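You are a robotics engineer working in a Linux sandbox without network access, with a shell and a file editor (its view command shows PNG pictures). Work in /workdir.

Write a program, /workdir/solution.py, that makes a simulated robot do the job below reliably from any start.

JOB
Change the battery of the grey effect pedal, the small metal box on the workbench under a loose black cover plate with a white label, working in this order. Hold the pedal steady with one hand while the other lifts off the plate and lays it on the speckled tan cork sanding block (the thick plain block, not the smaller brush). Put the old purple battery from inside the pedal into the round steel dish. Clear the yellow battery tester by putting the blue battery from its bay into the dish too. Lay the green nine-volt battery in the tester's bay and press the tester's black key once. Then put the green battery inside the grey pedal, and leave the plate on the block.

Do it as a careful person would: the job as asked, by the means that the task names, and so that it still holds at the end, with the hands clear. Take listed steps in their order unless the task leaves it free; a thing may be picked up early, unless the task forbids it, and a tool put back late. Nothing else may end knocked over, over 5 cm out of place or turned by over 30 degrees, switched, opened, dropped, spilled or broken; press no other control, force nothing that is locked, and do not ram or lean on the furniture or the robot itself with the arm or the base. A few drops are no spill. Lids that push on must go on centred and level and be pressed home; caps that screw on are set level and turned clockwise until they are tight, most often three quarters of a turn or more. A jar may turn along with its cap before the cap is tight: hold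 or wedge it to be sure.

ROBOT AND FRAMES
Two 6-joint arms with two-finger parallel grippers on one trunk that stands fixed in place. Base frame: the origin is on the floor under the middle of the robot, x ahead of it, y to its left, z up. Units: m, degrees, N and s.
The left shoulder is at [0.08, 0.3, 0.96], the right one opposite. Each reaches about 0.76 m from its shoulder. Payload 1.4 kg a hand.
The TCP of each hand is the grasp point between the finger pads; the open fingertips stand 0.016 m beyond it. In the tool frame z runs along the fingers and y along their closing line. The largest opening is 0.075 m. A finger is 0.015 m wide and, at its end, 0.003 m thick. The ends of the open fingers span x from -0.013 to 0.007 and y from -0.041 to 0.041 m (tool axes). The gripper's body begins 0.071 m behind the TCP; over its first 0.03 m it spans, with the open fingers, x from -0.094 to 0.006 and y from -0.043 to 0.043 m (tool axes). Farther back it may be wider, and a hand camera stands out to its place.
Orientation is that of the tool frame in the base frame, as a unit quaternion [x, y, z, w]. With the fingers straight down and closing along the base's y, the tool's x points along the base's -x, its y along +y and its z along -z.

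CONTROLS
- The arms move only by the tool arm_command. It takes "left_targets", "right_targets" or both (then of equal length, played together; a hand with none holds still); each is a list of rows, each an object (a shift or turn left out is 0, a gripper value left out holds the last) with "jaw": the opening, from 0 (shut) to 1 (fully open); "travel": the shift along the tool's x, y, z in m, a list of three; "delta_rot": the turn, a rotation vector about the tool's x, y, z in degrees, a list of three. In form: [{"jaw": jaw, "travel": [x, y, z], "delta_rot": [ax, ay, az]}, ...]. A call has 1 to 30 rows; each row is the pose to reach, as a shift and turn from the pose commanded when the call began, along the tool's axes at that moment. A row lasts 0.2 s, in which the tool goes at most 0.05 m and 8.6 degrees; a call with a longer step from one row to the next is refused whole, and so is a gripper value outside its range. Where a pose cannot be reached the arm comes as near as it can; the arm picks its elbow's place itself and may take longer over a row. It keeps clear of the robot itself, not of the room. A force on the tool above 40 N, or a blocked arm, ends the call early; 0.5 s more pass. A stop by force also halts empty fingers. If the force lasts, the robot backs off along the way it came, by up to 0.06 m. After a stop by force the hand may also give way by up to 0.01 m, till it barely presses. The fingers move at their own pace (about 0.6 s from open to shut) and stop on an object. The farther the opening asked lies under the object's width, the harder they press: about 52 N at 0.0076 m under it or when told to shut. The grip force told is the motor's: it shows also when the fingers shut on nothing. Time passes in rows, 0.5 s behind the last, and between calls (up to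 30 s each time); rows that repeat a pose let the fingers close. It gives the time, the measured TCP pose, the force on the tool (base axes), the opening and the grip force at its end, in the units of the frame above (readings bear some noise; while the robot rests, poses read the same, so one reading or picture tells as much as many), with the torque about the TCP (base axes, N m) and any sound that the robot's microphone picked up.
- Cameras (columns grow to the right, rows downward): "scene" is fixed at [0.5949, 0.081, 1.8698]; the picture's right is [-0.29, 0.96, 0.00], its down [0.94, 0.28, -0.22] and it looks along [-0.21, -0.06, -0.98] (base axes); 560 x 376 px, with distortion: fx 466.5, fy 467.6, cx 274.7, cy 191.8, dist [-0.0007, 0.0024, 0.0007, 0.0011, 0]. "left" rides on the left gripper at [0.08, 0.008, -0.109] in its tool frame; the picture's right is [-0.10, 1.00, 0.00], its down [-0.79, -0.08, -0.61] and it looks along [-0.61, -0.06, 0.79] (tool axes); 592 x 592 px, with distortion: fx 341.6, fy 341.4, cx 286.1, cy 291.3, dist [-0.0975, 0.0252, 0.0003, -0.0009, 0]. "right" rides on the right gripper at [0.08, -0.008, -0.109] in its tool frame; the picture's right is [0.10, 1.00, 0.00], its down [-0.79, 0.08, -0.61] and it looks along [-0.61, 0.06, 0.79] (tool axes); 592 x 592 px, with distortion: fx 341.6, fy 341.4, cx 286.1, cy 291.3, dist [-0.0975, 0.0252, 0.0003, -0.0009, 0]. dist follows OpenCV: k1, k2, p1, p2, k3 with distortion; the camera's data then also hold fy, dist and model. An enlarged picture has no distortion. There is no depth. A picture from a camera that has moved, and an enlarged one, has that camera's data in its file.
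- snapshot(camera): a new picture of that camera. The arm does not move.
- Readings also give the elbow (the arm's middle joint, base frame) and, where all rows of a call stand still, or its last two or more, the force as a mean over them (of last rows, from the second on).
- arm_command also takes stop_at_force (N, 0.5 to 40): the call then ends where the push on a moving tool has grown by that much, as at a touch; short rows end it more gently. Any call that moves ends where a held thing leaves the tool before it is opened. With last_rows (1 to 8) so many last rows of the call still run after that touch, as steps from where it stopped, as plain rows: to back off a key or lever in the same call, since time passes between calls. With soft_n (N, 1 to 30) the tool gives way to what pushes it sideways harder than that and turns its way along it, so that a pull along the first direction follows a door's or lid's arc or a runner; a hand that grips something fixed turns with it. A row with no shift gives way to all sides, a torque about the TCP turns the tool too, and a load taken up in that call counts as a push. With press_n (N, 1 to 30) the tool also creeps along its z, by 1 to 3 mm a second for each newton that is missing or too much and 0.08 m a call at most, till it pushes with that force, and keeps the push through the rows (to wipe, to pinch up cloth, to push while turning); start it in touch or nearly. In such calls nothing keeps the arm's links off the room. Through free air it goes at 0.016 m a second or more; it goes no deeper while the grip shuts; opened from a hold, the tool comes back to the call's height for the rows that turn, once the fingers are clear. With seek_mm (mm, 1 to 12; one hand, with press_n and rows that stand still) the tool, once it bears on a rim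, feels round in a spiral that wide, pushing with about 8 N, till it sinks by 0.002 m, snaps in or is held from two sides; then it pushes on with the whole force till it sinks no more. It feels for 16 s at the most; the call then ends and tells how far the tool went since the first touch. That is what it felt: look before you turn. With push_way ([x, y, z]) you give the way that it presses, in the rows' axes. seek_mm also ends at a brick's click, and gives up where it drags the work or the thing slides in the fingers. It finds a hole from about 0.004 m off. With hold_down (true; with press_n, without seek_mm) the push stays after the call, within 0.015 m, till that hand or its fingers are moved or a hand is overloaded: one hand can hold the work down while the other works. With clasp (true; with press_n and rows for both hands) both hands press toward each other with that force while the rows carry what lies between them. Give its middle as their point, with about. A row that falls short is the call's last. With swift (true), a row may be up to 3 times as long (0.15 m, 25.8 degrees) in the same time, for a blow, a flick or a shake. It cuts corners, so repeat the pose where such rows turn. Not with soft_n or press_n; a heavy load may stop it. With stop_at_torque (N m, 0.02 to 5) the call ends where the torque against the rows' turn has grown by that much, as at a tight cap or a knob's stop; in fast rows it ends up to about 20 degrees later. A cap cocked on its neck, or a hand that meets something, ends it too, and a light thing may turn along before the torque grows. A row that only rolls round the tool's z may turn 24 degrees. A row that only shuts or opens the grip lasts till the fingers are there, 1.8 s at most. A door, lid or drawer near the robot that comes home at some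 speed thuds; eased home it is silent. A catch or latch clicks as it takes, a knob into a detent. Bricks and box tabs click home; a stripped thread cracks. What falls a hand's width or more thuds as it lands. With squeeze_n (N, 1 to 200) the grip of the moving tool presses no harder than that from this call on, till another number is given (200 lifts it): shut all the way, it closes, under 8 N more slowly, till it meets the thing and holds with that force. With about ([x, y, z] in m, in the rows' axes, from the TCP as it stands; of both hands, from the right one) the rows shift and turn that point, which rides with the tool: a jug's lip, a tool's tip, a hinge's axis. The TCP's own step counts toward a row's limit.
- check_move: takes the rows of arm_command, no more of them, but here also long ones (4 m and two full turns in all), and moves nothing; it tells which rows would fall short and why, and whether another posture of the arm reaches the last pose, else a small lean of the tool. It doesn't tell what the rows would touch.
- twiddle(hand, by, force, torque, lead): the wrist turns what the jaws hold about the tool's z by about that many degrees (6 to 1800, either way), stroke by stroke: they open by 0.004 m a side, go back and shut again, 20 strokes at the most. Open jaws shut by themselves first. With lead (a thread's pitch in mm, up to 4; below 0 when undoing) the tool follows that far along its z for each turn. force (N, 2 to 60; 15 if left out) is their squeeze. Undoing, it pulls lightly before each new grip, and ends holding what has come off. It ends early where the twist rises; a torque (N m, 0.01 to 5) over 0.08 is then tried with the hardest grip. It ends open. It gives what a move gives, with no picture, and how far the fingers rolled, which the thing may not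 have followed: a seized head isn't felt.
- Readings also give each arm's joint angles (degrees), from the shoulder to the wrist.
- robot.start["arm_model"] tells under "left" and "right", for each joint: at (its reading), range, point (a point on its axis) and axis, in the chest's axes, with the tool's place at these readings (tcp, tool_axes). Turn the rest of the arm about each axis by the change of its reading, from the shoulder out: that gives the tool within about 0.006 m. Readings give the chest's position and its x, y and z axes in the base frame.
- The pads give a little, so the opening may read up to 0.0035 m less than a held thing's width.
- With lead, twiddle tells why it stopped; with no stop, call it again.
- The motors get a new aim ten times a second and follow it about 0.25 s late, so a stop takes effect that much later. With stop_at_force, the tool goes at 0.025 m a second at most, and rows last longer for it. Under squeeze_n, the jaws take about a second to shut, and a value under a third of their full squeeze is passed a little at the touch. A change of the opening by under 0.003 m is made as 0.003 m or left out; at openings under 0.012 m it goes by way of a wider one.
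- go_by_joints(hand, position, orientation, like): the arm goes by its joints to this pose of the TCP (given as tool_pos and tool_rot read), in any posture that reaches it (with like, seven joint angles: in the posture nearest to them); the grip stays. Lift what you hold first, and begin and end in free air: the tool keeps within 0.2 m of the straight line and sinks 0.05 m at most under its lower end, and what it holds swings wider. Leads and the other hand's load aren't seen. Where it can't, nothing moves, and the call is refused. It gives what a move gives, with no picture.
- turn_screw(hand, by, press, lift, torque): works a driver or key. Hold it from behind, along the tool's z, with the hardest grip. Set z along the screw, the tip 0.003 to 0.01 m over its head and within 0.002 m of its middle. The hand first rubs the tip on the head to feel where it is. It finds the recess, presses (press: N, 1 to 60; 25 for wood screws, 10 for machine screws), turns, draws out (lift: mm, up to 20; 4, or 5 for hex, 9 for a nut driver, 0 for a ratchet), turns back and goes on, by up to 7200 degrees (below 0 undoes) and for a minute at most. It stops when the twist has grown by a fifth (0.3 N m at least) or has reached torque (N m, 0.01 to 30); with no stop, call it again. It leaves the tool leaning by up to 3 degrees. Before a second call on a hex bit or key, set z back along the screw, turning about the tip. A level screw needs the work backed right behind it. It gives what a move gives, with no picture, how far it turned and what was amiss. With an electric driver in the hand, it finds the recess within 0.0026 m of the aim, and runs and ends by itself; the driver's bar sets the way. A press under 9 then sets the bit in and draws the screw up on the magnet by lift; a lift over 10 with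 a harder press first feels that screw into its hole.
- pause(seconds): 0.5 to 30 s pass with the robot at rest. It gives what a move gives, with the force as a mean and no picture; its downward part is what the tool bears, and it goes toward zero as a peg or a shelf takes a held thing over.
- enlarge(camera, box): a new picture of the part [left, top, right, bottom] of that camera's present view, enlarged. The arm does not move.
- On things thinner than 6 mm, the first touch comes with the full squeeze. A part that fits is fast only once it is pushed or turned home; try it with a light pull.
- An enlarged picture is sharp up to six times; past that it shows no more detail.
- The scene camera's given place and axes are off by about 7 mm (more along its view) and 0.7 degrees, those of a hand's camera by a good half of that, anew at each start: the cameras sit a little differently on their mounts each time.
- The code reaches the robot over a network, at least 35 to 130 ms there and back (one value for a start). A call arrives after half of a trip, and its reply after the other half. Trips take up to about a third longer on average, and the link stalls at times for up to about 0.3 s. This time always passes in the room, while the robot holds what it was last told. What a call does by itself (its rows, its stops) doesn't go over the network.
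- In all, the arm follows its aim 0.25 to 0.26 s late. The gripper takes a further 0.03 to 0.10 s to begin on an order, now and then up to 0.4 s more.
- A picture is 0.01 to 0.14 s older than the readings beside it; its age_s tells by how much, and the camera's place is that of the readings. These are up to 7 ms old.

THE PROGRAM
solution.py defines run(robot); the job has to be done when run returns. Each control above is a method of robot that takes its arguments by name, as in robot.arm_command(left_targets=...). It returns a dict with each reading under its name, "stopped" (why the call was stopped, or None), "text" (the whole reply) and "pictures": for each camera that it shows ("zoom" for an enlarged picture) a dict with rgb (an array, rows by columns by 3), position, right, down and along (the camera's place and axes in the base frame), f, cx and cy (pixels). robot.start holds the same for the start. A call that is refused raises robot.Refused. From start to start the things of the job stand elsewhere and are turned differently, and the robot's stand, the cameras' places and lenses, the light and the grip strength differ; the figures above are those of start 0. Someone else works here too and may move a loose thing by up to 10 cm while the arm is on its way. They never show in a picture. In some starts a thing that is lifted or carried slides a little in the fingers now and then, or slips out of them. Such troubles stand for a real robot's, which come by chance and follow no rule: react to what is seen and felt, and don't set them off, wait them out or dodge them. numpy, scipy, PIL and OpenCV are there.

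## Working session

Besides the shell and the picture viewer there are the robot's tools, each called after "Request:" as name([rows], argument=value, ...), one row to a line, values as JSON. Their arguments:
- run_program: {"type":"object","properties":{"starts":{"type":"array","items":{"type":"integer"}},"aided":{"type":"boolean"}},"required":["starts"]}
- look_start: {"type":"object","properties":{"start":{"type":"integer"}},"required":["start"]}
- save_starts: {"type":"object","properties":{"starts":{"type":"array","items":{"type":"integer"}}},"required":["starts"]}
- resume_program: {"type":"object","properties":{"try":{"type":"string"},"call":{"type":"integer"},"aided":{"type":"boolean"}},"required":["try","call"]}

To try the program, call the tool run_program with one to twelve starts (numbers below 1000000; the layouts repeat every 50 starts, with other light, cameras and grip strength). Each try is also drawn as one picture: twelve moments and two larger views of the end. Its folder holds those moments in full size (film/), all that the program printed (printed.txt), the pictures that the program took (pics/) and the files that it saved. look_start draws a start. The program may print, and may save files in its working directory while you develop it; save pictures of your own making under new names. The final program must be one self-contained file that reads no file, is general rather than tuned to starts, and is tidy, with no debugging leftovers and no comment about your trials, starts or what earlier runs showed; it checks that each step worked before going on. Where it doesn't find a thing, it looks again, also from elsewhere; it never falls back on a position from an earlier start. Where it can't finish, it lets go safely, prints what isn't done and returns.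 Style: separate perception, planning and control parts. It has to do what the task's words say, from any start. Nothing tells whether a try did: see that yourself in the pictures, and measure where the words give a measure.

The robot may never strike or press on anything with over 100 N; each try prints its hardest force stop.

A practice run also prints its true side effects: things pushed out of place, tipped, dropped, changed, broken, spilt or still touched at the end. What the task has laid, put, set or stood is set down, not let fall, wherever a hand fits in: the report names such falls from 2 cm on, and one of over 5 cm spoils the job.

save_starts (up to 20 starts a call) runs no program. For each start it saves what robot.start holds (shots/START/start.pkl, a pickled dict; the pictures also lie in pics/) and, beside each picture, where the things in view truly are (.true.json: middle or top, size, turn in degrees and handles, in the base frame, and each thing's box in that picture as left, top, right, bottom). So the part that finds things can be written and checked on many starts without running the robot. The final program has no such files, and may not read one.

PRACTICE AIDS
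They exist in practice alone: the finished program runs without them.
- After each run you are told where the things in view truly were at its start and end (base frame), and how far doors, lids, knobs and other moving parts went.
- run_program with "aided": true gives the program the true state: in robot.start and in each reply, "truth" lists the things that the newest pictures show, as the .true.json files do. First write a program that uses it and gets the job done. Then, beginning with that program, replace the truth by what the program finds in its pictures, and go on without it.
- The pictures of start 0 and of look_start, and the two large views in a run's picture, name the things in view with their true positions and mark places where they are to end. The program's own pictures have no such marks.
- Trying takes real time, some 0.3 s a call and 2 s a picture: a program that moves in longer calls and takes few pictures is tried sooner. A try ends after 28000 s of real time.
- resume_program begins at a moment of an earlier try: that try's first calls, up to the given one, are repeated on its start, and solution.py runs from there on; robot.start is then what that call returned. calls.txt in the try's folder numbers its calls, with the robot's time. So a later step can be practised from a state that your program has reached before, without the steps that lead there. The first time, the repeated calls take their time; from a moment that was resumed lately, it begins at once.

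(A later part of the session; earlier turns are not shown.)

```bash
cd /workdir; cat src/70_job.py
```

```text
# ======================================================================================
# Control: the job
# ======================================================================================

class Job:
    """The steps of the battery change; each checks its result and may be tried again."""

    def __init__(self, robot):
        self.robot, self.scene = robot, Scene()
        self.planner = Planner(self.scene)
        self.crew = Crew(robot, self.planner)
        self.lookout = Lookout(robot, self.scene, self.planner, self.crew)
        self.false_alarms, self.hold_opening, self.key_pressed = 0, None, False

    def persist(self, step, *arguments):
        """Carry out a step; after a mishap, draw back, take stock and begin it again."""
        self.false_alarms, mishap = 0, None
        for _ in range(9):
            try:
                if mishap:
                    self.recover(mishap)
                return step(*arguments)
            except (Mishap, self.robot.Refused) as error:
                mishap = error
                print(f"Trying again: {error.args[0]}.")
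        raise Stuck(mishap.args[0])

    def recover(self, mishap):
        if isinstance(mishap, Slip):
            lost = mishap.args[1]
            lost.pose, lost.fell = self.scene.settled(lost), True
        for hand in self.crew.free():
            self.crew.withdraw(hand)
        if isinstance(mishap, Misplaced):
            self.false_alarms += 1
            self.lookout.survey()

    def setback(self, hand, reason):
        """A mishap that speaks against the hand's present pose."""
        self.planner.setbacks.append(hand.pose)
        return Mishap(reason)

    def approach(self, move, aim, tolerance, last_gap):
        """Line the hand up over aim(), which is asked anew after each look.

        It looks from on high, from just over the things nearby, and from `last_gap` over the aim.
        """
        hand, anchor, planned = move.hand, move.anchor, aim()
        wanted = [anchor] * (anchor in self.scene.things)
        entry = max(last_gap, self.planner.headroom(planned, hand.tip_balls()))

        def check():
            self.lookout.look(hand, *wanted)
            shift, angle = aim().gap(planned)
            if shift > 0.015 or angle > 10 or wanted and not anchor.measured and self.false_alarms < 3:
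                self.planner.setbacks.append(planned)
                raise Misplaced(f"the {anchor.name} is not where it was")

        self.crew.travel(hand, hand.angles(planned.raised(entry)))
        check()
        hand.follow([hand.angles(aim().raised(entry))], 0.06)
        for gap in (entry, last_gap) if entry > last_gap + 8 * MM else (entry,):
            if gap < entry:
                hand.lower(aim().raised(gap).p, slack=np.inf)
            for _ in range(5):
                check()
                if hand.steer(aim().raised(gap), tolerance):
                    break

    def pick(self, move):
        hand, thing, run_up = move.hand, move.anchor, self.planner.run_up(move)

        def aim():
            return thing.pose @ move.tool.shifted(run_up)

        hand.open(move.opening)
        depth = thing.top - lowest(hand.tip_balls(), aim())
        spare = (move.opening - width_at(thing, move.tool)) / 2
        tolerance = 1.2 * MM if run_up.any() else float(np.clip(spare / 3, 0.6 * MM, 1.2 * MM))
        self.approach(move, aim, tolerance, depth + 6 * MM)
        short = hand.lower(aim().p, max(0.0, 7.5 * MM - depth), depth / 3)
        if short > max(0.55 * depth, 1.8 * MM) or run_up.any() and not self.slide_in(move, -run_up):
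            thing.doubt = thing.doubt + TOUCHED
            raise self.setback(hand, f"the fingers do not get round the {thing.name}")
        lift = self.planner.lift(thing, thing.pose)
        hand.take(thing, 60)
        hand.rise(lift)

    def slide_in(self, move, way):
        """Step level along `way` till the fingers are round the thing; tells if they get there."""
        hand, thing, ahead = move.hand, move.anchor, move.anchor.pose.R @ unit(way)
        for _ in range(math.ceil(np.linalg.norm(way) / 0.007) + 4):
            self.lookout.look(hand, thing)
            goal = thing.pose @ move.tool
            rest = (goal.p - hand.pose.p) @ ahead
            if rest < 3 * MM and (np.abs(hand.miss(goal)[[0, 2]]) < 4 * MM).all():
                return True
            hand.trim(goal.shifted(-ahead * rest), 0.8 * MM)
            hand.go(Pose(goal.p - ahead * max(0.0, rest - 8 * MM), hand.pose.R), 0.025, free=False)
            thing.doubt = thing.doubt + spread(1.5 * MM, 2, 0, 0)
        return False

    def put(self, hand, stop, goal):
        """Set the hand's load down at a stop on the way to the goal, or at the goal itself."""
        thing, balls = hand.load, hand.load.shape.balls
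        self.lookout.look(hand)
        choice = self.planner.set_down(self.crew.free(), hand, stop, goal, self.crew.fixed())
        if choice is None:
            raise Stuck(f"there is no place for the {thing.name}")
        move, stop = choice
        spot = move.tool @ hand.grip.inverse()

        def aim(R=None):
            """The planned tool pose, shifted for how the load now sits in the fingers."""
            tool, wanted = move.anchor.pose @ move.tool, move.anchor.pose @ spot
            tool = Pose(tool.p, tool.R if R is None else R)
            actual = tool @ hand.grip.inverse()
            return tool.shifted([*(wanted.p - actual.p)[:2], lowest(balls, wanted) - lowest(balls, actual)])

        self.approach(move, aim, stop.tolerance, self.planner.lift(thing, move.anchor.pose @ spot))
        if hand.lower(aim(hand.pose.R).p, push=4 * MM, slack=3 * MM) > 5.5 * MM:
            raise self.setback(hand, f"the {thing.name} meets something on its way down")
        hand.open(move.opening)
        thing.pose, thing.fell = self.scene.settled(thing), False
        self.crew.withdraw(hand)

    def move(self, thing, goal):
        """Get a thing to its goal, and see that it is there."""
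        crew, lookout, hand = self.crew, self.lookout, self.crew.carrier()
        for detours in range(6):
            stop = None
            if not thing.held:
                self.release_pedal()
                lookout.inspect(thing, hand)
                if goal.anchor.pose is not None and goal.met(thing) and not thing.fell:
                    return
            if not goal.anchor.measured:
                lookout.inspect(goal.anchor)
            if thing is self.scene.plate and not thing.held:
                self.lift_plate(goal)
            if not thing.held:
                carry = self.planner.next_carry(crew.hands, thing, goal, detours)
                if carry is None and goal.met(thing):
                    return
                if carry is None:
                    raise Stuck(f"no hand can take the {thing.name} to the {goal.anchor.name}")
                pick, stop = carry
                self.pick(pick)
            hand = crew.carrier()
            self.put(hand, stop, goal)
        raise Stuck(f"the {thing.name} does not get to the {goal.anchor.name}")

    def lift_plate(self, goal):
        """Hold the pedal and take the plate. Once that is off, it may be taken without a hold."""
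        if not self.scene.pedal.measured:
            self.lookout.inspect(self.scene.pedal)
        pair = self.planner.hold_and_pick(self.crew.hands, goal)
        if pair:
            self.hold_pedal(pair[0])
            self.pick(pair[1])
        elif self.scene.covered(self.scene.pedal):
            raise Stuck("the pedal cannot be held while its plate is lifted")

    def hold_pedal(self, move):
        """Pinch the pedal. Shut all the way on a corner, the fingers could wring it round."""
        crew, hand, pedal = self.crew, move.hand, move.anchor
        corner = abs(move.tool.R[1, 1]) > 0.2
        least, push = (9 * MM, 2.5 * MM) if corner else (0.0, 0.0)
        self.lookout.inspect(pedal, hand)
        hand.open(move.opening)
        self.approach(move, lambda: pedal.pose @ move.tool, 1.5 * MM, 16 * MM)
        if hand.lower((pedal.pose @ move.tool).p, push, 2.5 * MM - push / 2) > 4 * MM - push / 2:
            raise self.setback(hand, "the fingers do not get round the pedal's wall")
        hand.drive.jaws(least, 12)
        for thing in (pedal, self.scene.plate):
            thing.doubt = thing.doubt + ROUGH
        if not least + 1.3 * MM < hand.drive.opening < move.opening - 2 * MM:
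            hand.open(move.opening)
            raise self.setback(hand, "the fingers missed the pedal's wall")
        crew.holder, self.hold_opening = hand, move.opening

    def release_pedal(self):
        hand, self.crew.holder = self.crew.holder, None
        if hand is not None:
            hand.open(self.hold_opening)
            self.scene.pedal.doubt = ROUGH
            self.crew.withdraw(hand)

    def test_battery(self):
        """Lay the green battery in the bay and press the key; its click tells that it went down."""
        tester = self.scene.tester
        if self.key_pressed:
            return
        bay = InBay(self.scene, tester)
        self.move(self.scene.green, bay)
        move = min(filter(None, map(self.planner.press, self.crew.hands)), key=lambda m: m.cost, default=None)
        if move is None:
            raise Stuck("no hand reaches the tester's key")
        hand = move.hand
        hand.open(0.0)
        self.approach(move, lambda: tester.pose @ move.tool, 1.2 * MM, 9 * MM)
        if not bay.met(self.scene.green):
            raise Misplaced("the green battery is no longer in the bay")
        hand.drive.sounds.clear()
        try:
            for push in (12 * MM, 24 * MM):
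                if not any("click" in sound for sound in hand.drive.sounds):
                    hand.lower((tester.pose @ move.tool).p, push, np.inf)
            pressed_at = hand.pose
            hand.rise(0.02)
        finally:
            self.key_pressed = any("click" in sound for sound in hand.drive.sounds)
        if not self.key_pressed:
            self.planner.setbacks.append(pressed_at)
            raise Mishap("the key did not click")

    def review(self, goals):
        """See from above that all is where it was put, and mend what is not."""
        seen = self.lookout.survey()
        for thing, goal in goals:
            if thing not in seen or not goal.met(thing):
                self.move(thing, goal)

    def clear_hands(self):
        """Set down whatever is held, let go of the pedal and draw the hands back."""
        carrier = self.crew.carrier()
        if carrier:
            try:
                self.put(carrier, None, OnBench(self.scene, self.planner.stops(carrier.pose.p)))
            except (Mishap, Stuck):
                if carrier.load is not None:
                    self.put_down_here(carrier)
        self.release_pedal()
        self.crew.park(*self.crew.idle())

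    def put_down_here(self, hand):
        gap = lowest(hand.balls(), hand.pose) - self.scene.support(hand.load.pose.p)
        hand.lower(hand.pose.p - Z * gap, push=6 * MM)
        hand.open(min(OPENING, hand.drive.opening + 8 * MM))
        self.crew.withdraw(hand)

    def steps(self):
        """What is to be done, in its order: (words, method, arguments)."""
        scene = self.scene
        goals = [(scene.plate, OnBlock(scene, scene.block)), (scene.purple, InDish(scene, scene.dish)),
                 (scene.blue, InDish(scene, scene.dish)), (scene.green, InPedal(scene, scene.pedal))]
        return [("look over the bench", self.lookout.get_ready, ()),
                ("hold the pedal and lay its plate on the block", self.move, goals[0]),
                ("put the purple battery into the dish", self.move, goals[1]),
                ("put the blue battery into the dish", self.move, goals[2]),
                ("test the green battery", self.test_battery, ()),
                ("put the green battery into the pedal", self.move, goals[3]),
                ("check the result", self.review, (goals,))]

    def run(self):
        to_do = self.steps()
        try:
            while to_do:
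                self.persist(to_do[0][1], *to_do[0][2])
                to_do.pop(0)
        except Stuck as reason:
            print(f"Stopping: {reason}.")
        try:
            self.persist(self.clear_hands)
        except Stuck:
            to_do.append(("draw the hands back",))
        print("Not done: " + "; ".join(step[0] for step in to_do) if to_do else "The battery is changed.")


def run(robot):
    Job(robot).run()
```

```bash
cd /workdir; cat src/41_goals.py src/42_grasps.py
```

```text
# ======================================================================================
# Planning: where things are to go
# ======================================================================================

class Goal:
    """Where a thing may be set down, in the frame of an anchor, and whether it is there.

    It may be let go tilted (degrees) or a little high (mm), at a cost. `flat` asks for a thing
    that lies on its broad face.
    """

    tilts, drops, tolerance, flat = (-16, -8, 8, 16), (0, 3, 6), 1.0 * MM, False

    def __init__(self, scene, anchor):
        self.scene, self.anchor, self._spots = scene, anchor, None

    def forget(self):
        self._spots = None

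    def spots(self, thing):
        """Costs and poses of the thing at the moment of letting go."""
        if self._spots is None:
            costs, spots = [], []
            leans = [(0, 0), *itertools.product(self.tilts, (0, 1))]
            for (cost, rest), (tilt, axis) in itertools.product(self.rests(thing), leans):
                spot = rest @ Pose(R=turn(upright(thing.at(rest))[0].R[:, axis], tilt))
                sunk = lowest(thing.shape.balls, rest) - lowest(thing.shape.balls, spot)
                costs += [cost + (tilt / 12) ** 2 + drop / 6 for drop in self.drops]
                spots += [spot.raised(sunk + drop * MM) for drop in self.drops]
            self._spots = np.array(costs), Pose.stack(spots)
        return self._spots

    @staticmethod
    def lying(thing, x, y, floor, yaw):
        """The thing with the same face up as now, and its length turned by `yaw`."""
        axes, half = upright(thing)
        length = axes.R[np.argmax(np.abs(axes.R[:, :2]) @ half[:2]), :2]
        yaw -= math.degrees(math.atan2(length[1], length[0]))
        return Pose((x, y, floor + half[2]), turn(Z, yaw)) @ axes.inverse()

    def crowding(self, thing, rest, room):
        """A cost that grows as the thing comes within `room` of others."""
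        gap = clearance(thing.shape.balls, self.anchor.pose @ rest,
                        self.scene.standing(thing, self.anchor), room, floor=False)
        return 2 * (1 - gap / room) ** 2 if gap > 2 * MM else np.inf

    def offset(self, thing):
        return self.anchor.pose.local(thing.pose.p)


class OnBlock(Goal):
    tilts, drops, tolerance = (-5, 5), (0,), 2.0 * MM

    def rests(self, thing):
        for yaw, x, y in itertools.product(range(0, 360, 30), (0, -10, 10), (0, -3, 3)):
            rest = self.lying(thing, x * MM, y * MM, self.anchor.shape.extent[2], yaw)
            cost = (yaw % 180 > 0) * 2.5 + abs(x) / 12 + abs(y) / 8 + self.crowding(thing, rest, 0.01)
            if cost < np.inf:
                yield cost, rest

    def met(self, thing):
        return (np.abs(self.offset(thing) - Z * 0.0165) < [0.03, 0.018, 0.006]).all()


class InDish(Goal):
    drops, tolerance = (0,), 3 * MM

    def rests(self, thing):
        places = [(0, 0)] + [26 * MM * turn(Z, angle)[:2, 0] for angle in range(0, 360, 45)]
        for (x, y), yaw in itertools.product(places, range(0, 360, 30)):
            rest = self.lying(thing, x, y, DishShape.BOTTOM * MM, yaw)
            far = np.linalg.norm(rest(thing.shape.balls[:, :3])[:, :2], axis=1).max()
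            cost = (max(0, 1 - (DishShape.FLOOR * MM - far) / 0.012) + 1.5 * (x == y == 0)
                    + self.crowding(thing, rest, 0.015))
            if cost < np.inf:
                yield cost, rest

    def met(self, thing):
        offset = self.offset(thing)
        return np.linalg.norm(offset[:2]) < DishShape.FLOOR * MM - 0.006 and offset[2] < 0.02


class InBay(Goal):
    tilts, flat = (-7, 7), True

    def rests(self, thing):
        """Best with the terminals toward the tester's contacts."""
        return [(0.0, self.lying(thing, *BAY, 0)), (9.0, self.lying(thing, *BAY, 180))]

    def met(self, thing):
        return (np.abs(self.offset(thing) - BAY - Z * 0.0085) < [0.007, 0.007, 0.003]).all()


class InPedal(Goal):
    flat = True

    def rests(self, thing):
        """Best the same way round as the old battery lay."""
        return [(cost + abs(skew) / 10, self.lying(thing, *COMPARTMENT, yaw + skew))
                for cost, yaw in ((0.0, -90), (1.0, 90)) for skew in (0, -10, 10, -20, 20)]

    def met(self, thing):
        return (np.abs(self.offset(thing) - Z * 0.002) < [0.05, 0.026, 0.008]).all()


class OnBench(Goal):
    """Bare places (cost, xy, yaw) at which to change the grip or the hand."""

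    tilts, drops, tolerance = (-8, 8), (0,), 3 * MM

    def __init__(self, scene, places):
        super().__init__(scene, Thing("bench", None, Pose(Z * BENCH)))
        self.places = places

    def rests(self, thing):
        for cost, xy, yaw in self.places:
            rest = self.lying(thing, *xy, 0, yaw)
            cost += self.crowding(thing, rest, 0.012)
            if cost < np.inf:
                yield cost, rest


class RolledFlat(OnBench):
    """Bare places at which to lay a thing that stands on a narrow face onto a broad one."""

    tilts = (-28, -14, 14, 28)

    def rests(self, thing):
        for side in (0, 180):
            yield from super().rests(thing.at(Pose(thing.pose.p, turn(X, side))))
# ======================================================================================
# Planning: grasps, places and routes
# ======================================================================================

SAFE_HEIGHT = BENCH + 0.062
TIP = np.array([0.75, 0.0, 16.0]) * MM
Move = collections.namedtuple("Move", "cost hand anchor tool opening")
Move.__doc__ = "A tool pose in the frame of the thing `anchor`, and the opening to go with it."


@functools.lru_cache(None)
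def fingertips(pitch, depth, level):
    """The tool pose whose fingers reach `depth` below z = 0, centred on x = 0 at z = -level."""
    R = lean(0, pitch)
    outline = np.array([(6.5, 0, -40), (6.5, 0, 16), (-5, 0, 16), (-49, 0, -32)]) * MM @ R.T
    height = -depth - outline[:, 2].min()
    above = outline[:, 2] + height + level
    crossings = [np.interp(0, sorted(above[k:k + 2]), outline[k:k + 2, 0][np.argsort(above[k:k + 2])])
                 for k in range(3) if above[k] * above[k + 1] < 0]
    return Pose((-np.mean(crossings), 0, height), R)


def upright(thing):
    """A turn that renames the thing's axes so that z points up, and its half sizes then."""
    up = int(np.argmax(np.abs(thing.pose.R[2])))
    order = [(up + 1) % 3, (up + 2) % 3, up]
    R = np.eye(3)[:, order] * ([1, 1, 1] if thing.pose.R[2, up] > 0 else [1, -1, -1])
    return Pose(R=R), thing.shape.extent[order]


def grasps(thing, skews=(0,), few=False):
    """Ways to take a box from above: their costs, and the tool's poses in the box's frame."""
    axes, half = upright(thing)
    thin, costs, grips = half[2] < 3 * MM, [], []
    depths = {11: 0, 8: 0.4, 2.5: 3} if thin else {5: 0.6} if few else {11: 0, 8: 0.15, 6: 0.5, 4.5: 1.0}
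    for quarter, skew in itertools.product(range(4), skews):
        length, width = half[quarter % 2], 2 * half[1 - quarter % 2]
        if width > OPENING - 2 * MM:
            continue
        frame = axes @ Pose(R=turn(Z, 90 * quarter + skew))
        shifts = np.arange(-50, 51, 2) if thin else (0, -7, 7) if length > 0.02 and not few else (0,)
        for pitch, (depth, cost), shift in itertools.product(range(-30, 60, 5), depths.items(), shifts):
            tool = fingertips(pitch, depth * MM, min(half[2], depth * MM / 2))
            # Swung far ahead, the hand's camera has only a grazing view.
            costs.append(cost + (pitch / 50) ** 2 + (max(0, pitch - 30) / 12) ** 2 + abs(skew) / 12
                         + (0.012 if thin else 0.04) * abs(shift))
            grips.append(frame @ tool.shifted((shift * MM, 0, half[2])))
    return np.array(costs), Pose.stack(grips)


def seated(grip):
    """A grip once the shutting fingers have centred the thing and turned it square to them."""
    seat = grip.inverse()
    axis = seat.R[:, np.argmax(np.abs(seat.R[1]))]
    square = Rotation.align_vectors([Y], [axis * np.sign(axis[1])])[0].as_matrix()
    return Pose(seat.p * [1, 0, 1], square @ seat.R).inverse()


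def width_at(thing, grip):
    return 2 * thing.shape.extent[np.argmax(np.abs(grip.R[:, 1]))]


def openings(thing, grip, spares):
    return {min(OPENING, round(width_at(thing, grip) + spare * MM, 3)) for spare in spares}


def lowest(balls, pose):
    return (pose(balls[:, :3])[:, 2] - balls[:, 3]).min()


class Planner:
    """Chooses tool poses that an arm reaches with room around the hand."""

    RELAY = 2.5

    def __init__(self, scene):
        self.scene, self.setbacks, self.places = scene, [], []

    def headroom(self, pose, balls, *but):
        """How far to raise a pose for its balls to be over everything near it."""
        return max(0.0, self.scene.skyline(pose.p, 0.04, *but) + 6 * MM - lowest(balls, pose))

    def lift(self, thing, pose):
        return max(0.02, self.headroom(pose, thing.shape.balls, thing))

    @staticmethod
    def strain(hand, tools, lift):
        """The cost of nearing the arm's limits at each pose or on the way up from it."""
        margin = np.minimum(*(hand.calibration.solve(tools.raised(z))[1] for z in (0, lift)))
        spare = np.minimum(*(hand.calibration.spare(tools.raised(z)) for z in (0, lift)))
        cost = np.maximum(22 - np.minimum(margin, spare), 0) ** 2 / 220
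        return np.where((margin > 4) & (spare > 0), cost + np.maximum(9 - spare, 0) ** 2 / 4, np.inf)

    def wariness(self, tools):
        """The cost of being like a tool pose that led to a mishap."""
        return sum(2.5 * np.exp(-((tools.p - failed.p) ** 2).sum(-1) / 0.02 ** 2
                                - ((tools.R - failed.R) ** 2).sum((-2, -1)) / 0.3)
                   for failed in self.setbacks)

    def ranked(self, hand, anchor, costs, tools, lift, obstacles, widths, limit=np.inf):
        """Moves in the order of their cost, which grows as the gaps beside the hand narrow.

        `tools` are in the anchor's frame; `widths(tool)` gives the openings to choose from.
        """
        placed = anchor.pose @ tools
        costs, ready = costs + self.strain(hand, placed, lift) + self.wariness(placed), []
        for k in np.argsort(costs)[:400]:
            while ready and ready[0][0] <= costs[k]:
                yield heapq.heappop(ready)[2]
            if costs[k] >= limit:
                break
            options = [(np.inf, 0)]
            for opening in widths(tools[k]):
                balls = hand_balls(opening, hand.sign)
                gap = clearance(balls, placed[k].raised(3 * MM), obstacles, 7 * MM) / MM
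                if gap > 0.7 and clearance(balls, placed[k], obstacles, MM) > -0.2 * MM:
                    options.append((costs[k] + (7 - gap) ** 2 / 12, opening))
            cost, opening = min(options)
            if cost < limit and any(thing.spine for thing in obstacles):
                way = Pose.stack([placed[k].raised(z) for z in (0, lift + 0.02)])
                cost += max(hand.drive.model.jostling(q, obstacles) for q in hand.calibration.solve(way)[0])
            if cost < limit:
                heapq.heappush(ready, (cost, k, Move(cost, hand, anchor, tools[k], opening)))
        for _, _, move in sorted(ready):
            yield move

    def skews(self, thing):
        """The angles by which a battery has room to turn as the fingers shut on it."""
        others = self.scene.standing(thing)

        def has_room(angle):
            turned = Pose(thing.pose.p, turn(Z, angle) @ thing.pose.R).raised(3 * MM)
            return clearance(thing.shape.balls, turned, others, floor=False) > 1.5 * MM
        return [0] + [angle for angle in (-20, -10, 10, 20) if thing.shape.colour and has_room(angle)]

    def picks(self, hand, thing, costs, grips, screens=(), limit=np.inf):
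        obstacles = [t for t in self.scene.standing() if t.name != thing.name] + list(screens)
        obstacles += [thing] * bool(thing.shape.colour)
        return self.ranked(hand, thing, costs, grips, self.lift(thing, thing.pose), obstacles,
                           lambda grip: openings(thing, grip, (5, 9, 14, 20)), limit)

    def run_up(self, move):
        """From where to slide the fingers round the plate, as a shift in its frame.

        The plate all but fills the open hand, and a fingertip that lands on it tips it over.
        The shift is zero for other things, and where there is no room beyond the plate's end.
        """
        hand, thing = move.hand, move.anchor
        if thing is self.scene.plate:
            balls = hand_balls(move.opening, hand.sign)
            points = (thing.pose @ move.tool)(balls[:, :3])
            along = thing.pose.local(points[points[:, 2] < thing.top + 5 * MM])[:, 0]
            way = np.sign(along.mean())
            shift = X * way * (thing.shape.extent[0] + 7 * MM - (way * along).min())
            start = thing.pose @ move.tool.shifted(shift)
            if (clearance(balls, start, self.scene.standing()) > 3 * MM
                    and self.strain(hand, start, 0.02) < np.inf):
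                return shift
        return np.zeros(3)

    def place(self, hand, thing, grip, goal, screens=(), limit=np.inf):
        """The best way to set down a thing held at `grip` (the tool's pose in its frame)."""
        costs, spots = goal.spots(thing)
        if not len(costs):
            return None
        lift = self.lift(thing, goal.anchor.pose @ spots[0])
        return next(self.ranked(hand, goal.anchor, costs, spots @ grip, lift,
                                self.scene.standing(thing) + list(screens),
                                lambda _: openings(thing, grip, (4, 10)), limit), None)

    def transfer(self, hands, thing, goal, screens=(), least_lean=0):
        """The best pick that also lets the hand set the thing down at the goal, or None."""
        choice, limit, (costs, grips) = None, np.inf, grasps(thing, self.skews(thing))
        costs[-(thing.pose @ grips).R[:, 2, 2] > math.cos(math.radians(least_lean))] = np.inf
        for hand in hands:
            for pick in self.picks(hand, thing, costs, grips, screens):
                if pick.cost >= limit:
                    break
                place = self.place(hand, thing, seated(pick.tool), goal, screens, limit - pick.cost)
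                if place:
                    limit = pick.cost + place.cost
                    choice = pick._replace(cost=limit)
        return choice

    def stops(self, near=None):
        """Bare places on the bench, in all headings; if `near` a place, only the best few."""
        places = [(4 * max(0, 1 - room / 0.06) + (0 if near is None else 8 * np.linalg.norm(xy - near[:2])), xy)
                  for xy, room in self.places]
        places = sorted(places, key=lambda place: place[0])[:None if near is None else 24]
        return [(cost, xy, yaw) for cost, xy in places for yaw in range(0, 360, 30)]

    def relay(self, hands, thing, goal, limit):
        """A stop on the bench that gets the thing to the goal in two carries, or None.

        The first carry may have begun.
        """
        costs, grips = grasps(thing, few=True)
        carrier = next((hand for hand in hands if hand.load is thing), None)
        if carrier:
            costs, grips = np.r_[costs, np.inf], Pose.stack([*grips, carrier.grip])
        legs = np.full((2, len(hands), len(costs)), np.inf)
        for (h, hand), k in itertools.product(enumerate(hands), np.flatnonzero(costs < np.inf)):
            first = carrier is None and next(self.picks(hand, thing, costs[k:k + 1], grips[k:k + 1]), None)
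            second = self.place(hand, thing, grips[k], goal, limit=8)
            legs[:, h, k] = first.cost if first else np.inf, costs[k] + second.cost if second else np.inf
        if carrier:
            legs[0, hands.index(carrier), -1] = 0.0
        stops, bench = self.stops(), OnBench(self.scene, [])
        if not stops:
            return None
        rests = Pose.stack([bench.lying(thing, *xy, 0, yaw) for _, xy, yaw in stops])
        placed = bench.anchor.pose @ rests
        strains = np.array([self.strain(hand, placed[:, None] @ grips, 0.03) for hand in hands])
        bounds = [self.RELAY + stop[0] for stop in stops] + (legs[:, :, None] + strains).min((1, 3)).sum(0)
        choice = None
        for k in np.argsort(bounds)[:250]:
            if bounds[k] >= limit:
                break
            cost = self.RELAY + stops[k][0] + bench.crowding(thing, rests[k], 0.012)
            for leg in legs:
                moves = [next(self.picks(hand, thing.at(placed[k]), leg[h], grips, limit=limit - cost), None)
                         for h, hand in enumerate(hands) if cost < limit]
                cost += min([move.cost for move in moves if move], default=np.inf)
            if cost < limit:
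                limit, choice = cost, OnBench(self.scene, [stops[k]])
        return choice

    def next_carry(self, hands, thing, goal, detours):
        """The pick to make next and its goal, which may be a stop on the way; or None."""
        if goal.flat and abs(thing.pose.R[2, 2]) < 0.7 and detours < 3:
            stop = RolledFlat(self.scene, self.stops(thing.pose.p))
            pick = self.transfer(hands, thing, stop)
            if pick:
                return pick, stop
        goal.forget()
        pick = self.transfer(hands, thing, goal)
        limit = np.inf if pick is None else pick.cost - 2 * detours
        if thing.shape.colour and limit > 6:
            stop = self.relay(hands, thing, goal, limit)
            if stop is None and pick is None:
                stop = OnBench(self.scene, self.stops(np.array([0.45, 0.0])))
            first = stop and self.transfer(hands, thing, stop)
            if first:
                return first, stop
        return pick and (pick, goal)

    def set_down(self, hands, carrier, stop, goal, screens):
        """Where and how the carrier can put its load: as planned, or else as best it can."""
        thing = carrier.load
        choices = (lambda: stop, lambda: goal,
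                   lambda: thing.shape.colour and self.relay(hands, thing, goal, np.inf),
                   lambda: OnBench(self.scene, self.stops(thing.pose.p)))
        for choice in filter(None, (choose() for choose in choices)):
            choice.forget()
            move = self.place(carrier, thing, carrier.grip, choice, screens)
            if move:
                return move, choice
        return None

    def hold(self, hand, pick):
        """A pinch on the pedal's end wall or corner that leaves the other hand room for its pick.

        A corner slips out of fingers that lie flat on it or askew.
        """
        spots = [((56.2 * sx, 32.2 * sy), math.degrees(math.atan2(sy, sx)) + skew, pitch, 9,
                  0.3 + (skew / 11) ** 4 + (max(0, pitch - 45) / 8) ** 2)
                 for sx, sy, skew, pitch in itertools.product((1, -1), (1, -1), range(-16, 17, 8),
                                                              range(10, 60, 5))]
        spots += [((59.5 * sx, y), 0, pitch, depth, 0.3 + (9 - depth) / 4)
                  for sx, y, pitch, depth in itertools.product((1, -1), range(-16, 17, 8),
                                                               range(10, 60, 5), (9, 7))]
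        costs, tools = [], []
        for (xy, heading, pitch, depth, cost), way in itertools.product(spots, (90, -90)):
            costs.append(cost + (pitch / 60) ** 2)
            tools.append(Pose(np.array([*xy, 24]) * MM, turn(Z, heading + way))
                         @ fingertips(pitch, depth * MM, 0.0))
        other = [pick.hand.obstacle((pick.anchor.pose @ pick.tool).raised(z), pick.opening) for z in (0, 0.05)]
        return next(self.ranked(hand, self.scene.pedal, np.array(costs), Pose.stack(tools), 0.02,
                                self.scene.standing() + other, lambda _: (0.018, 0.022, 0.026)), None)

    def hold_and_pick(self, hands, goal):
        """The best pair of a hold on the pedal and a pick of the plate, or None."""
        plate, choice, limit = self.scene.plate, None, np.inf
        goal.forget()
        for hand, holder in itertools.permutations(hands):
            crossing = 1.5 * (hand.sign * goal.anchor.pose.p[1] < 0)
            for least_lean in (0, 28, 38, 48):
                draft = self.transfer([hand], plate, goal, least_lean=least_lean)
                if draft is None or crossing + draft.cost + 1 > limit:
                    break
                hold = self.hold(holder, draft)
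                pick = hold and self.transfer([hand], plate, goal,
                                              [holder.obstacle(hold.anchor.pose @ hold.tool, 0.01)])
                if pick and crossing + hold.cost + pick.cost < limit:
                    choice, limit = (hold, pick), crossing + hold.cost + pick.cost
        return choice

    def press(self, hand):
        """The shut fingertips on the middle of the tester's key."""
        tester = self.scene.tester
        yaws, pitches = np.mgrid[-60:61:15, 5:50:5].reshape(2, -1)
        tools = Pose.stack([Pose(KEY, turn(Z, yaw - tester.pose.yaw)) @ fingertips(pitch, 0.0, -MM)
                            for yaw, pitch in zip(yaws, pitches)])
        return next(self.ranked(hand, tester, (pitches / 30) ** 2 + (yaws / 150) ** 2, tools, 0.02,
                                self.scene.standing(tester), lambda _: (0.0,)), None)

    @staticmethod
    def viewpoint(hand, point, distance, swing=0.0, screens=()):
        """Joint angles from which the hand's camera has a good look at a point, or None."""
        bearing = math.degrees(math.atan2(*(point - hand.drive.model.points[0])[1::-1]))
        for share, pitch in itertools.product((1, 0), range(0, 45, 4)):
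            R = lean(0.6 * bearing + share * swing, pitch)
            tool = Pose(point - R @ [0.028, 0, distance], R)
            tool = tool.raised(max(0, SAFE_HEIGHT + 0.015 - lowest(hand.balls(), tool)))
            q, margin = hand.calibration.solve(tool)
            if (min(margin, hand.calibration.spare(tool)) > 10
                    and hand.drive.model.jostling(q, screens) < 2):
                return q
        return None

    @staticmethod
    def route(hand, goal, screens):
        """Joint waypoints to a place above `goal`, raised at the shoulder till the way is clear."""
        balls = hand.balls()

        def risen(q, height):
            while lowest(balls, hand.calibration.pose(q)) < height and q[1] > -60:
                q = q - np.eye(6)[1] * 0.4
            return q
        for height in SAFE_HEIGHT + np.arange(16) * 0.008:
            a, b = risen(hand.drive.q, height), risen(goal, height)
            poses = [hand.calibration.pose(a + (b - a) * share) for share in np.linspace(0, 1, 15)]
            if all(lowest(balls, pose) > SAFE_HEIGHT - 2 * MM
                   and clearance(balls, pose, screens) > 4 * MM for pose in poses[1:-1]):
                break
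        return [a, b, risen(goal, SAFE_HEIGHT)]
```

```bash
cd /workdir; cat src/34_scene.py src/64_lookout.py
```

```text
# ======================================================================================
# Perception: keeping track of the things
# ======================================================================================

class Scene:
    """Where the things of the job are believed to be."""

    def __init__(self):
        self.pedal, self.plate = Thing("pedal", pedal_shape()), Thing("plate", plate_shape())
        self.tester, self.block = Thing("tester", tester_shape()), Thing("block", block_shape())
        self.dish = Thing("dish", dish_shape())
        self.purple, self.blue, self.green = self.batteries = [
            Thing(f"{colour} battery", battery_shape(colour)) for colour in ("purple", "blue", "green")]
        self.things = [self.plate, self.pedal, self.tester, self.block, self.dish, *self.batteries]

    def standing(self, *but):
        return [t for t in self.things if t.pose is not None and not t.held and t not in but]

    def covered(self, thing):
        """Whether the plate lies over a thing."""
        if self.plate.pose is None or thing.pose is None or self.plate.held:
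            return False
        offset = self.plate.pose.p - thing.pose.p
        return np.linalg.norm(offset[:2]) < 0.04 and offset[2] > 0.01

    def exposed(self):
        """The things worth looking for: not those in a hand or under the plate."""
        for thing in self.things:
            hidden = (thing is self.block and self.covered(thing)
                      or thing is self.purple and self.covered(self.pedal))
            if not thing.held and not hidden:
                yield thing

    def loose(self, thing):
        """Whether a thing may lie on others, in any attitude."""
        return thing in self.batteries or (thing is self.plate and thing.pose is not None)

    def support(self, xy, *but):
        """The height of the uppermost surface at a place."""
        heights = BENCH + np.arange(140) * 0.5 * MM
        column = np.c_[np.tile(xy[:2], (len(heights), 1)), heights]
        solid = [heights[t.shape.distance(t.pose.local(column)) < 0.2 * MM] for t in self.standing(*but)]
        return np.concatenate([[BENCH], *solid]).max()

    def skyline(self, xy, radius, *but):
        """The top of the tallest thing within a radius of a place."""
        tops = [BENCH]
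        for thing in self.standing(*but):
            beside = np.abs(thing.pose.local([*xy[:2], thing.pose.p[2]])) - thing.shape.extent
            if np.linalg.norm(np.maximum(beside, 0)) < radius:
                tops.append(thing.top)
        return max(tops)

    def floors(self, thing, pose):
        """Heights on which a thing may lie level: under its middle, and under all of it."""
        if thing is self.plate:
            return [self.skyline(pose.p, MM, thing)]
        spots = [pose.p, *pose(np.array(list(itertools.product((-0.8, 0.8), repeat=3))) * thing.shape.extent)]
        heights = [self.support(spot, thing) for spot in spots]
        return sorted({heights[0], max(heights)})

    def settled(self, thing):
        """The level pose on a surface that is nearest to where the thing is believed to be."""
        axes, half = upright(thing)
        frame = thing.pose @ axes
        z = min(self.floors(thing, thing.pose) + half[2], key=lambda z: abs(z - frame.p[2]))
        return Pose((*frame.p[:2], z), turn(Z, frame.yaw)) @ axes.inverse()

    @staticmethod
    def borne_out(fit, thing):
        if fit.seen[thing.name] < 14:
            return False
        if thing.shape.colour is None:
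            return fit.quality(thing) >= 0.52
        return fit.quality(thing) >= 0.6 and fit.colouring(thing) > 0.3

    def track(self, view, camera_spread, screens=(), close=True):
        """Match a picture with the beliefs; gives the fit, the things in it, and those missing.

        Only a close picture moves a belief. `screens` are further things that hide others.
        """
        others = self.standing() + list(screens)
        subjects = [t for t in self.standing() if len(Edges(view, view.pose, t, others)) >= 14
                    and not (close and np.linalg.norm(t.pose.p - view.pose.p) > 0.42)]
        fit, missing = None, []
        while subjects:
            last, fit = fit, Fit(view, camera_spread,
                                 [(t, t.doubt if close else t.doubt + ROUGH) for t in subjects],
                                 [t for t in others if t not in subjects])
            if last is None:
                fit.search()
            else:
                fit.poses = [last.camera] + [last.pose_of(thing) for thing in subjects]
                fit.refine((3, 2, 1.5, 1.5))
            found = [thing for thing in subjects if self.borne_out(fit, thing)]
            missing += [t for t in subjects if t not in found and fit.quality(t) < 0.35
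                        and fit.seen[t.name] >= 20 and fit.shown[t.name] > 0.4]
            if found == subjects:
                level = np.diag([0, 0, 1, 1, 1, 0])
                for thing in found * close:
                    thing.pose, thing.trust = fit.pose_of(thing), max(thing.trust, fit.quality(thing))
                    thing.doubt = FINE + level @ fit.covariance(thing) @ level
                return fit, found, missing
            subjects = found
        return None, [], missing

    def find(self, thing, view, camera, screens=(), least=0.0):
        """Look all over a picture for a match of at least this quality; tells if there is one."""
        others, best = self.standing(thing) + list(screens), (0, None)
        for odds, pose, doubt in self._guesses(thing, view, camera):
            fit = Fit(view, spread(0, 0), [(thing.at(pose), doubt)], others, camera)
            fit.search(draws=16 if doubt is TUMBLED else 8, keep=2)
            quality, shown = fit.quality(thing), fit.shown[thing.name]
            merit = odds + quality * min(1, 0.7 + shown / 2) - 0.004 * fit.cost
            if (merit > best[0] and shown > 0.3 + 0.3 * thing.trust and quality >= least
                    and self.borne_out(fit, thing) and not self._clashes(thing, fit.pose_of(thing))):
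                best = merit, fit
                if merit > 0.87:
                    break
        if best[1] is None:
            return False
        self._adopt(thing, best[1].pose_of(thing), best[1].covariance(thing))
        return True

    def _clashes(self, thing, pose):
        """Whether a pose would put a thing well inside another that has been measured."""
        core = pose(0.6 * thing.shape.balls[:, :3])
        return self.loose(thing) and any(
            other.measured and other.shape.distance(other.pose.local(core)).min() < -2 * MM
            for other in self.standing(thing))

    def _adopt(self, thing, pose, doubt):
        """Believe a pose, the way round that is likeliest, and level if it is nearly so."""
        twins = [pose @ twin for twin in thing.shape.twins]
        if thing.pose is not None:
            twins.sort(key=lambda twin: twin.gap(thing.pose)[1])
        elif thing is self.pedal and self.plate.pose is not None:
            twins.sort(key=lambda twin: twin.local(self.plate.pose.p)[0])
        thing.pose, thing.doubt, thing.trust = twins[0], ROUGH + doubt, 0.0
        if self.loose(thing) and np.less(thing.pose.gap(self.settled(thing)), (6 * MM, 6)).all():
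            thing.pose, thing.doubt = self.settled(thing), ROUGH

    def _guesses(self, thing, view, camera):
        """Poses that the thing may have in a picture: (bonus for being likely, pose, spread)."""
        shape, level, loose = thing.shape, spread(4 * MM, 6, 0, 0), self.loose(thing)
        for pose in self._first_guesses(thing):
            yield 0.15 * (loose and thing.pose is None), pose, level
        if thing.pose is not None:
            yield -0.05 * (abs(thing.pose.R[2, 2]) < 0.7), thing.pose, thing.doubt + level
        floor = BENCH + (0.015 if loose else 2 * self.pedal.shape.foot * (thing is self.plate))
        top = floor + shape.foot + shape.extent[2]
        spots = [spot for spot in Overhead(view, camera, top).spots(shape) if spot[0] > 0.25]
        if not loose:
            for _, x, y, yaw in spots:
                yield 0.0, Pose((x, y, floor + shape.foot), turn(Z, yaw)), level
            return
        sides = [np.eye(3), turn(X, 90), turn(Y, 90), turn(Y, -90)] if shape.colour else [np.eye(3)]
        for side, (_, x, y, yaw) in itertools.product(sides, spots[:3]):
            R, height = turn(Z, yaw) @ side, np.abs(side[2]) @ shape.extent
            sight = np.array([x, y, top]) - camera.p

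            def over(level_of_floor):
                return Pose(camera.p + sight * (level_of_floor + height - camera.p[2]) / sight[2], R)
            floors = {floor for z in (BENCH, 0.895, 0.91, 0.925) for floor in self.floors(thing, over(z))}
            for floor in sorted(floors):
                if any(abs(floor - z) < MM for z in self.floors(thing, over(floor))):
                    yield -0.05 * (side[2, 2] < 0.5), over(floor), level
            if abs(side[2, 0]) < 0.5:
                yield -0.12 - 0.05 * (side[2, 2] < 0.5), over(np.mean(list(floors)) + 3 * MM), TUMBLED

    def _first_guesses(self, thing):
        """Where the task's words put a thing: under the plate, in the pedal or in the bay."""
        if thing is self.pedal and self.plate.pose is not None:
            under = Pose([*self.plate.pose.p[:2], BENCH + thing.shape.foot], turn(Z, self.plate.pose.yaw))
            return [under @ Pose(X * x * MM) for x in (24, -24, 12, -12, 0)]
        if thing is self.purple and self.pedal.pose is not None:
            return [self.pedal.pose @ Pose(COMPARTMENT + Z * thing.shape.foot, turn(Z, -90))]
        if thing is self.blue and self.tester.pose is not None:
            return [self.tester.pose @ Pose(BAY + Z * thing.shape.foot)]
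        return []

    @staticmethod
    def read_print(battery, view, camera):
        """Turn the belief about a battery end for end if the print on its face says so."""
        word = np.array([(x, y, 8.5) for x in (-16, -14, -12, -10, 9, 11, 13) for y in (3, 4.5, 6)]) * MM
        pose = battery.pose @ Pose(R=turn(X, 180 * (battery.pose.R[2, 2] < -0.5)))
        poses = [pose @ twin for twin in battery.shape.twins]
        pixels = np.array([view.project(pose(word), camera) for pose in poses])
        shown = view.shows(pixels).all(0)
        if shown.sum() >= 8 and pose.R[:, 2] @ unit(camera.p - pose.p) > 0.3:
            here, there = view.sample(view.rgb.min(-1), pixels[:, shown]).mean(1)
            battery.pose = poses[int(there > 1.1 * here)]

    @staticmethod
    def bare_places(view, camera):
        """Places on the bare bench, each with its distance from anything else in the picture."""
        chart = Overhead(view, camera, BENCH)
        valid, wood = chart.look("valid") > 0.5, chart.look("wood")
        bare = cv2.medianBlur(np.uint8((wood > 0.5) | ~valid), 5)
        room = cv2.distanceTransform(bare, cv2.DIST_L2, 5) * chart.CELL * valid
        # The bench begins at the row from which on most of what is in view is wood.
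        share = wood[:, 40:-40].sum(1) / np.maximum(valid[:, 40:-40].sum(1), 1)
        edge = np.argmax(np.cumsum(0.4 - share[:140]))
        room = np.minimum(room, 0.7 * chart.CELL * (np.arange(len(room)) - edge)[:, None])
        return [(chart.CORNER + chart.CELL * np.array([i, j]), room[i, j])
                for i in range(40, 200, 8) for j in range(110, 370, 8) if room[i, j] > 0.028]


class Calibration:
    """Where a tool truly is: offsets of the joints and a twist, learned from its camera."""

    def __init__(self, model):
        self.model, self.state, self.last = model, np.zeros(12), None
        self.cov = np.zeros((12, 12))
        self.cov[:6, :6] = np.diag(np.square([0.3, 0.7, 0.9, 1.3, 1.3, 2.0]))
        self.cov[6:, 6:] = spread(11 * MM, 1.0, 6 * MM)
        self.map_shifts = []

    def pose(self, q):
        return self.model.forward(q + self.state[:6])[0].nudged(self.state[6:])

    def solve(self, poses):
        """Joint readings at which the tool truly has these poses, and their margins."""
        back = Rotation.from_rotvec(-self.state[9:]).as_matrix()
        q, margin = self.model.inverse(poses.p.reshape(-1, 3) - self.state[6:9],
                                       back @ poses.R.reshape(-1, 3, 3))
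        shape = poses.p.shape[:-1]
        return (q - self.state[:6]).reshape(*shape, 6), margin.reshape(shape)

    def spare(self, poses):
        """The margins of the arm itself, which can be at full stretch when its readings are not.

        All beliefs share a level shift from the base frame; the readings, on average, do not.
        """
        shift = np.mean(self.map_shifts or [np.zeros(3)], 0) * [1, 1, 0]
        margin = self.model.inverse(poses.p.reshape(-1, 3) - shift, poses.R.reshape(-1, 3, 3))[1]
        return margin.reshape(poses.p.shape[:-1])

    def _slopes(self, q, point):
        tool, slopes = self.model.slopes(q + self.state[:6])
        slopes = np.hstack([slopes, np.eye(6)])
        slopes[:3] += np.cross(slopes[3:].T, point - self.pose(q).p).T
        return slopes

    def expect(self, q, camera):
        """The spread of the camera's pose; it has grown with the way since the last picture."""
        way = 1.0 if self.last is None else min(1.0, np.linalg.norm(q - self.last) / 30)
        self.cov[6:, 6:] += spread((0.6 + 1.0 * way) * MM, 0.08 + 0.3 * way)
        self.last, slopes = q, self._slopes(q, camera.p)
        return slopes @ self.cov @ slopes.T

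    def learn(self, q, fit):
        slopes = self._slopes(q, fit.priors[0].p)
        before, after = slopes @ self.cov @ slopes.T, fit.covariance()
        gain = self.cov @ slopes.T @ np.linalg.inv(before)
        self.state = self.state + gain @ fit.priors[0].twist_to(fit.camera)
        self.cov = self.cov - gain @ (before - after) @ gain.T
        self.map_shifts.append(self.pose(q).p - self.model.forward(q)[0].p)


# ======================================================================================
# Control: both hands, and getting the cameras to where they see
# ======================================================================================

class Crew:
    """The two hands, which keep out of each other's way."""

    def __init__(self, robot, planner):
        self.planner, self.holder = planner, None
        self.left, self.right = self.hands = Hand(robot, "left"), Hand(robot, "right")

    def free(self):
        return [hand for hand in self.hands if hand is not self.holder]

    def idle(self):
        return [hand for hand in self.free() if hand.load is None]

    def carrier(self):
        return next((hand for hand in self.hands if hand.load is not None), None)

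    def fixed(self):
        """The hand that stays where it is, as an obstacle."""
        return [self.holder.obstacle()] if self.holder else []

    def screens(self, hand):
        return [other.obstacle() for other in self.hands if other is not hand]

    def travel(self, hand, q):
        """Over everything to a place above `q`, once the other hand is out of the way."""
        self.park(*(other for other in self.idle() if other is not hand))
        self._travel(hand, q)

    def _travel(self, hand, q):
        route = self.planner.route(hand, q, self.screens(hand))
        hand.follow(route, 0.15 if hand.load is None else 0.11)

    def park(self, *hands):
        for hand in hands:
            rest = Pose((0.27, 0.34 * hand.sign, 1.06), lean(0, 15))
            if hand.pose.gap(rest)[0] > 0.04:
                self._travel(hand, hand.angles(rest))

    def withdraw(self, hand):
        """Straight up till the fingers and their load are over the things around them."""
        height = self.planner.headroom(hand.pose, hand.tip_balls())
        if height > 0:
            hand.rise(height + 2 * MM)


class Lookout:
    """Takes pictures and keeps the scene and the hands' calibrations up to date."""

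    SWEEP = [(0.44, 0.12), (0.44, -0.12), (0.56, 0.2), (0.56, -0.2), (0.42, 0.32), (0.42, -0.32),
             (0.54, 0.02), (0.54, -0.02), (0.64, 0.3), (0.64, -0.3), (0.62, 0.08), (0.62, -0.08)]

    def __init__(self, robot, scene, planner, crew):
        self.robot, self.scene, self.planner, self.crew = robot, scene, planner, crew
        self.gains, self.last = None, None

    def look(self, hand, *wanted):
        """One picture from a hand: it places the hand, its load and the things in view.

        Gives the things that it shows; those `wanted` or missing are sought all over it.
        """
        scene, view, screens = self.scene, hand.view(), self.crew.screens(hand)
        if hand.load is not None:
            hand.check_grip(view, scene.standing())
            screens.append(hand.load)
        camera_spread = hand.calibration.expect(hand.drive.q, view.pose)
        fit, seen, missing = scene.track(view, camera_spread, screens)
        camera, found = fit.camera if fit else view.pose, []
        for thing in scene.things:
            if thing in missing:
                thing.doubt, thing.trust = thing.doubt + ROUGH, min(thing.trust, 0.62)
            quality = fit.quality(thing) if thing in seen else 0.0
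            if thing in missing or thing in wanted and (not quality or max(quality, thing.trust) < 0.86):
                least = min(0.85, max(thing.trust, 0.62 * (thing not in wanted)) + 0.05)
                found.append(scene.find(thing, view, camera, screens, max(least, quality + 0.05)))
        if any(found):
            fit, seen, _ = scene.track(view, camera_spread, screens)
        if fit:
            hand.calibration.learn(hand.drive.q, fit)
            self.last = view, fit.camera
        if hand.load is not None:
            hand.load.pose = hand.pose @ hand.grip.inverse()
        return seen

    def survey(self):
        """A picture from the fixed camera, with the idle hands out of it; gives what it shows."""
        scene = self.scene
        self.crew.park(*self.crew.idle())
        view = View(self.robot.snapshot(camera="scene")["pictures"]["scene"],
                    1.0 if self.gains is None else self.gains)
        for hand in self.crew.hands:
            hand.hide_in(view)
        if self.gains is None:
            self.gains = view.balance()
        fit, seen, _ = scene.track(view, spread(3 * MM, 0.2), close=False)
        camera = fit.camera if fit else view.pose
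        if len(self.crew.idle()) == 2:
            self.planner.places = scene.bare_places(view, camera)
        return seen + [thing for thing in scene.exposed() if thing not in seen
                       and scene.find(thing, view, camera, least=0.68 * thing.measured)]

    def look_at(self, point, thing, distance, swing=0.0, hand=None):
        """Look at a point with the given hand or the nearer one; tells if the thing is seen.

        Where no arm gets that close, it looks from farther off.
        """
        carrier = self.crew.carrier()
        viewers = sorted([carrier] if carrier else self.crew.free(),
                         key=lambda h: (h is not hand, -h.sign * point[1]))
        for farther, viewer in itertools.product((0, 0.04, 0.08, 0.13), viewers):
            q = self.planner.viewpoint(viewer, point, distance + farther, swing, self.crew.fixed())
            if q is not None:
                self.crew.travel(viewer, q)
                return thing in self.look(viewer, thing)
        return False

    def inspect(self, thing, hand=None):
        """Measure a thing from close by, seeking it all over the bench if need be."""
        for point, distance, swing in self._leads(thing):
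            thing.trust = 0.0
            if self.look_at(point, thing, distance, swing, hand):
                if (np.linalg.norm(thing.pose.p - point) < 0.04 and distance < 0.15
                        or self.look_at(thing.pose.p, thing, 0.105, 0.0, hand)):
                    if thing in self.scene.batteries:
                        self.scene.read_print(thing, *self.last)
                    return
        raise Stuck(f"the {thing.name} cannot be found")

    def _leads(self, thing):
        """Points to look at, each with a distance and a swing of the hand."""
        if thing.pose is not None:
            yield thing.pose.p, 0.105, 0
            thing.doubt = thing.doubt + ROUGH
        self.survey()
        for distance, swing in ((0.105, 0), (0.13, 50), (0.09, -50)):
            if thing.pose is not None:
                yield thing.pose.p, distance, swing
        for swing, (x, y) in itertools.product((0, 45), self.SWEEP):
            yield np.array([x, y, BENCH]), 0.16, swing

    def get_ready(self):
        """Raise the hands, find the things from above, and calibrate each hand's camera."""
        crew = self.crew
        for hand in crew.hands:
            if hand.pose.p[2] < 0.98:
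                hand.go(Pose((0.28, 0.3 * hand.sign, 1.0), lean(0, 4)), 0.12)
        self.survey()
        for hand in crew.hands:
            for x, y in ((0.46, 0.1), (0.5, 0.24), (0.46, 0.34)):
                crew.travel(hand, self.planner.viewpoint(hand, np.array([x, y * hand.sign, BENCH]), 0.16))
                if hand.calibrate_mount():
                    break
            self.look(hand)
```

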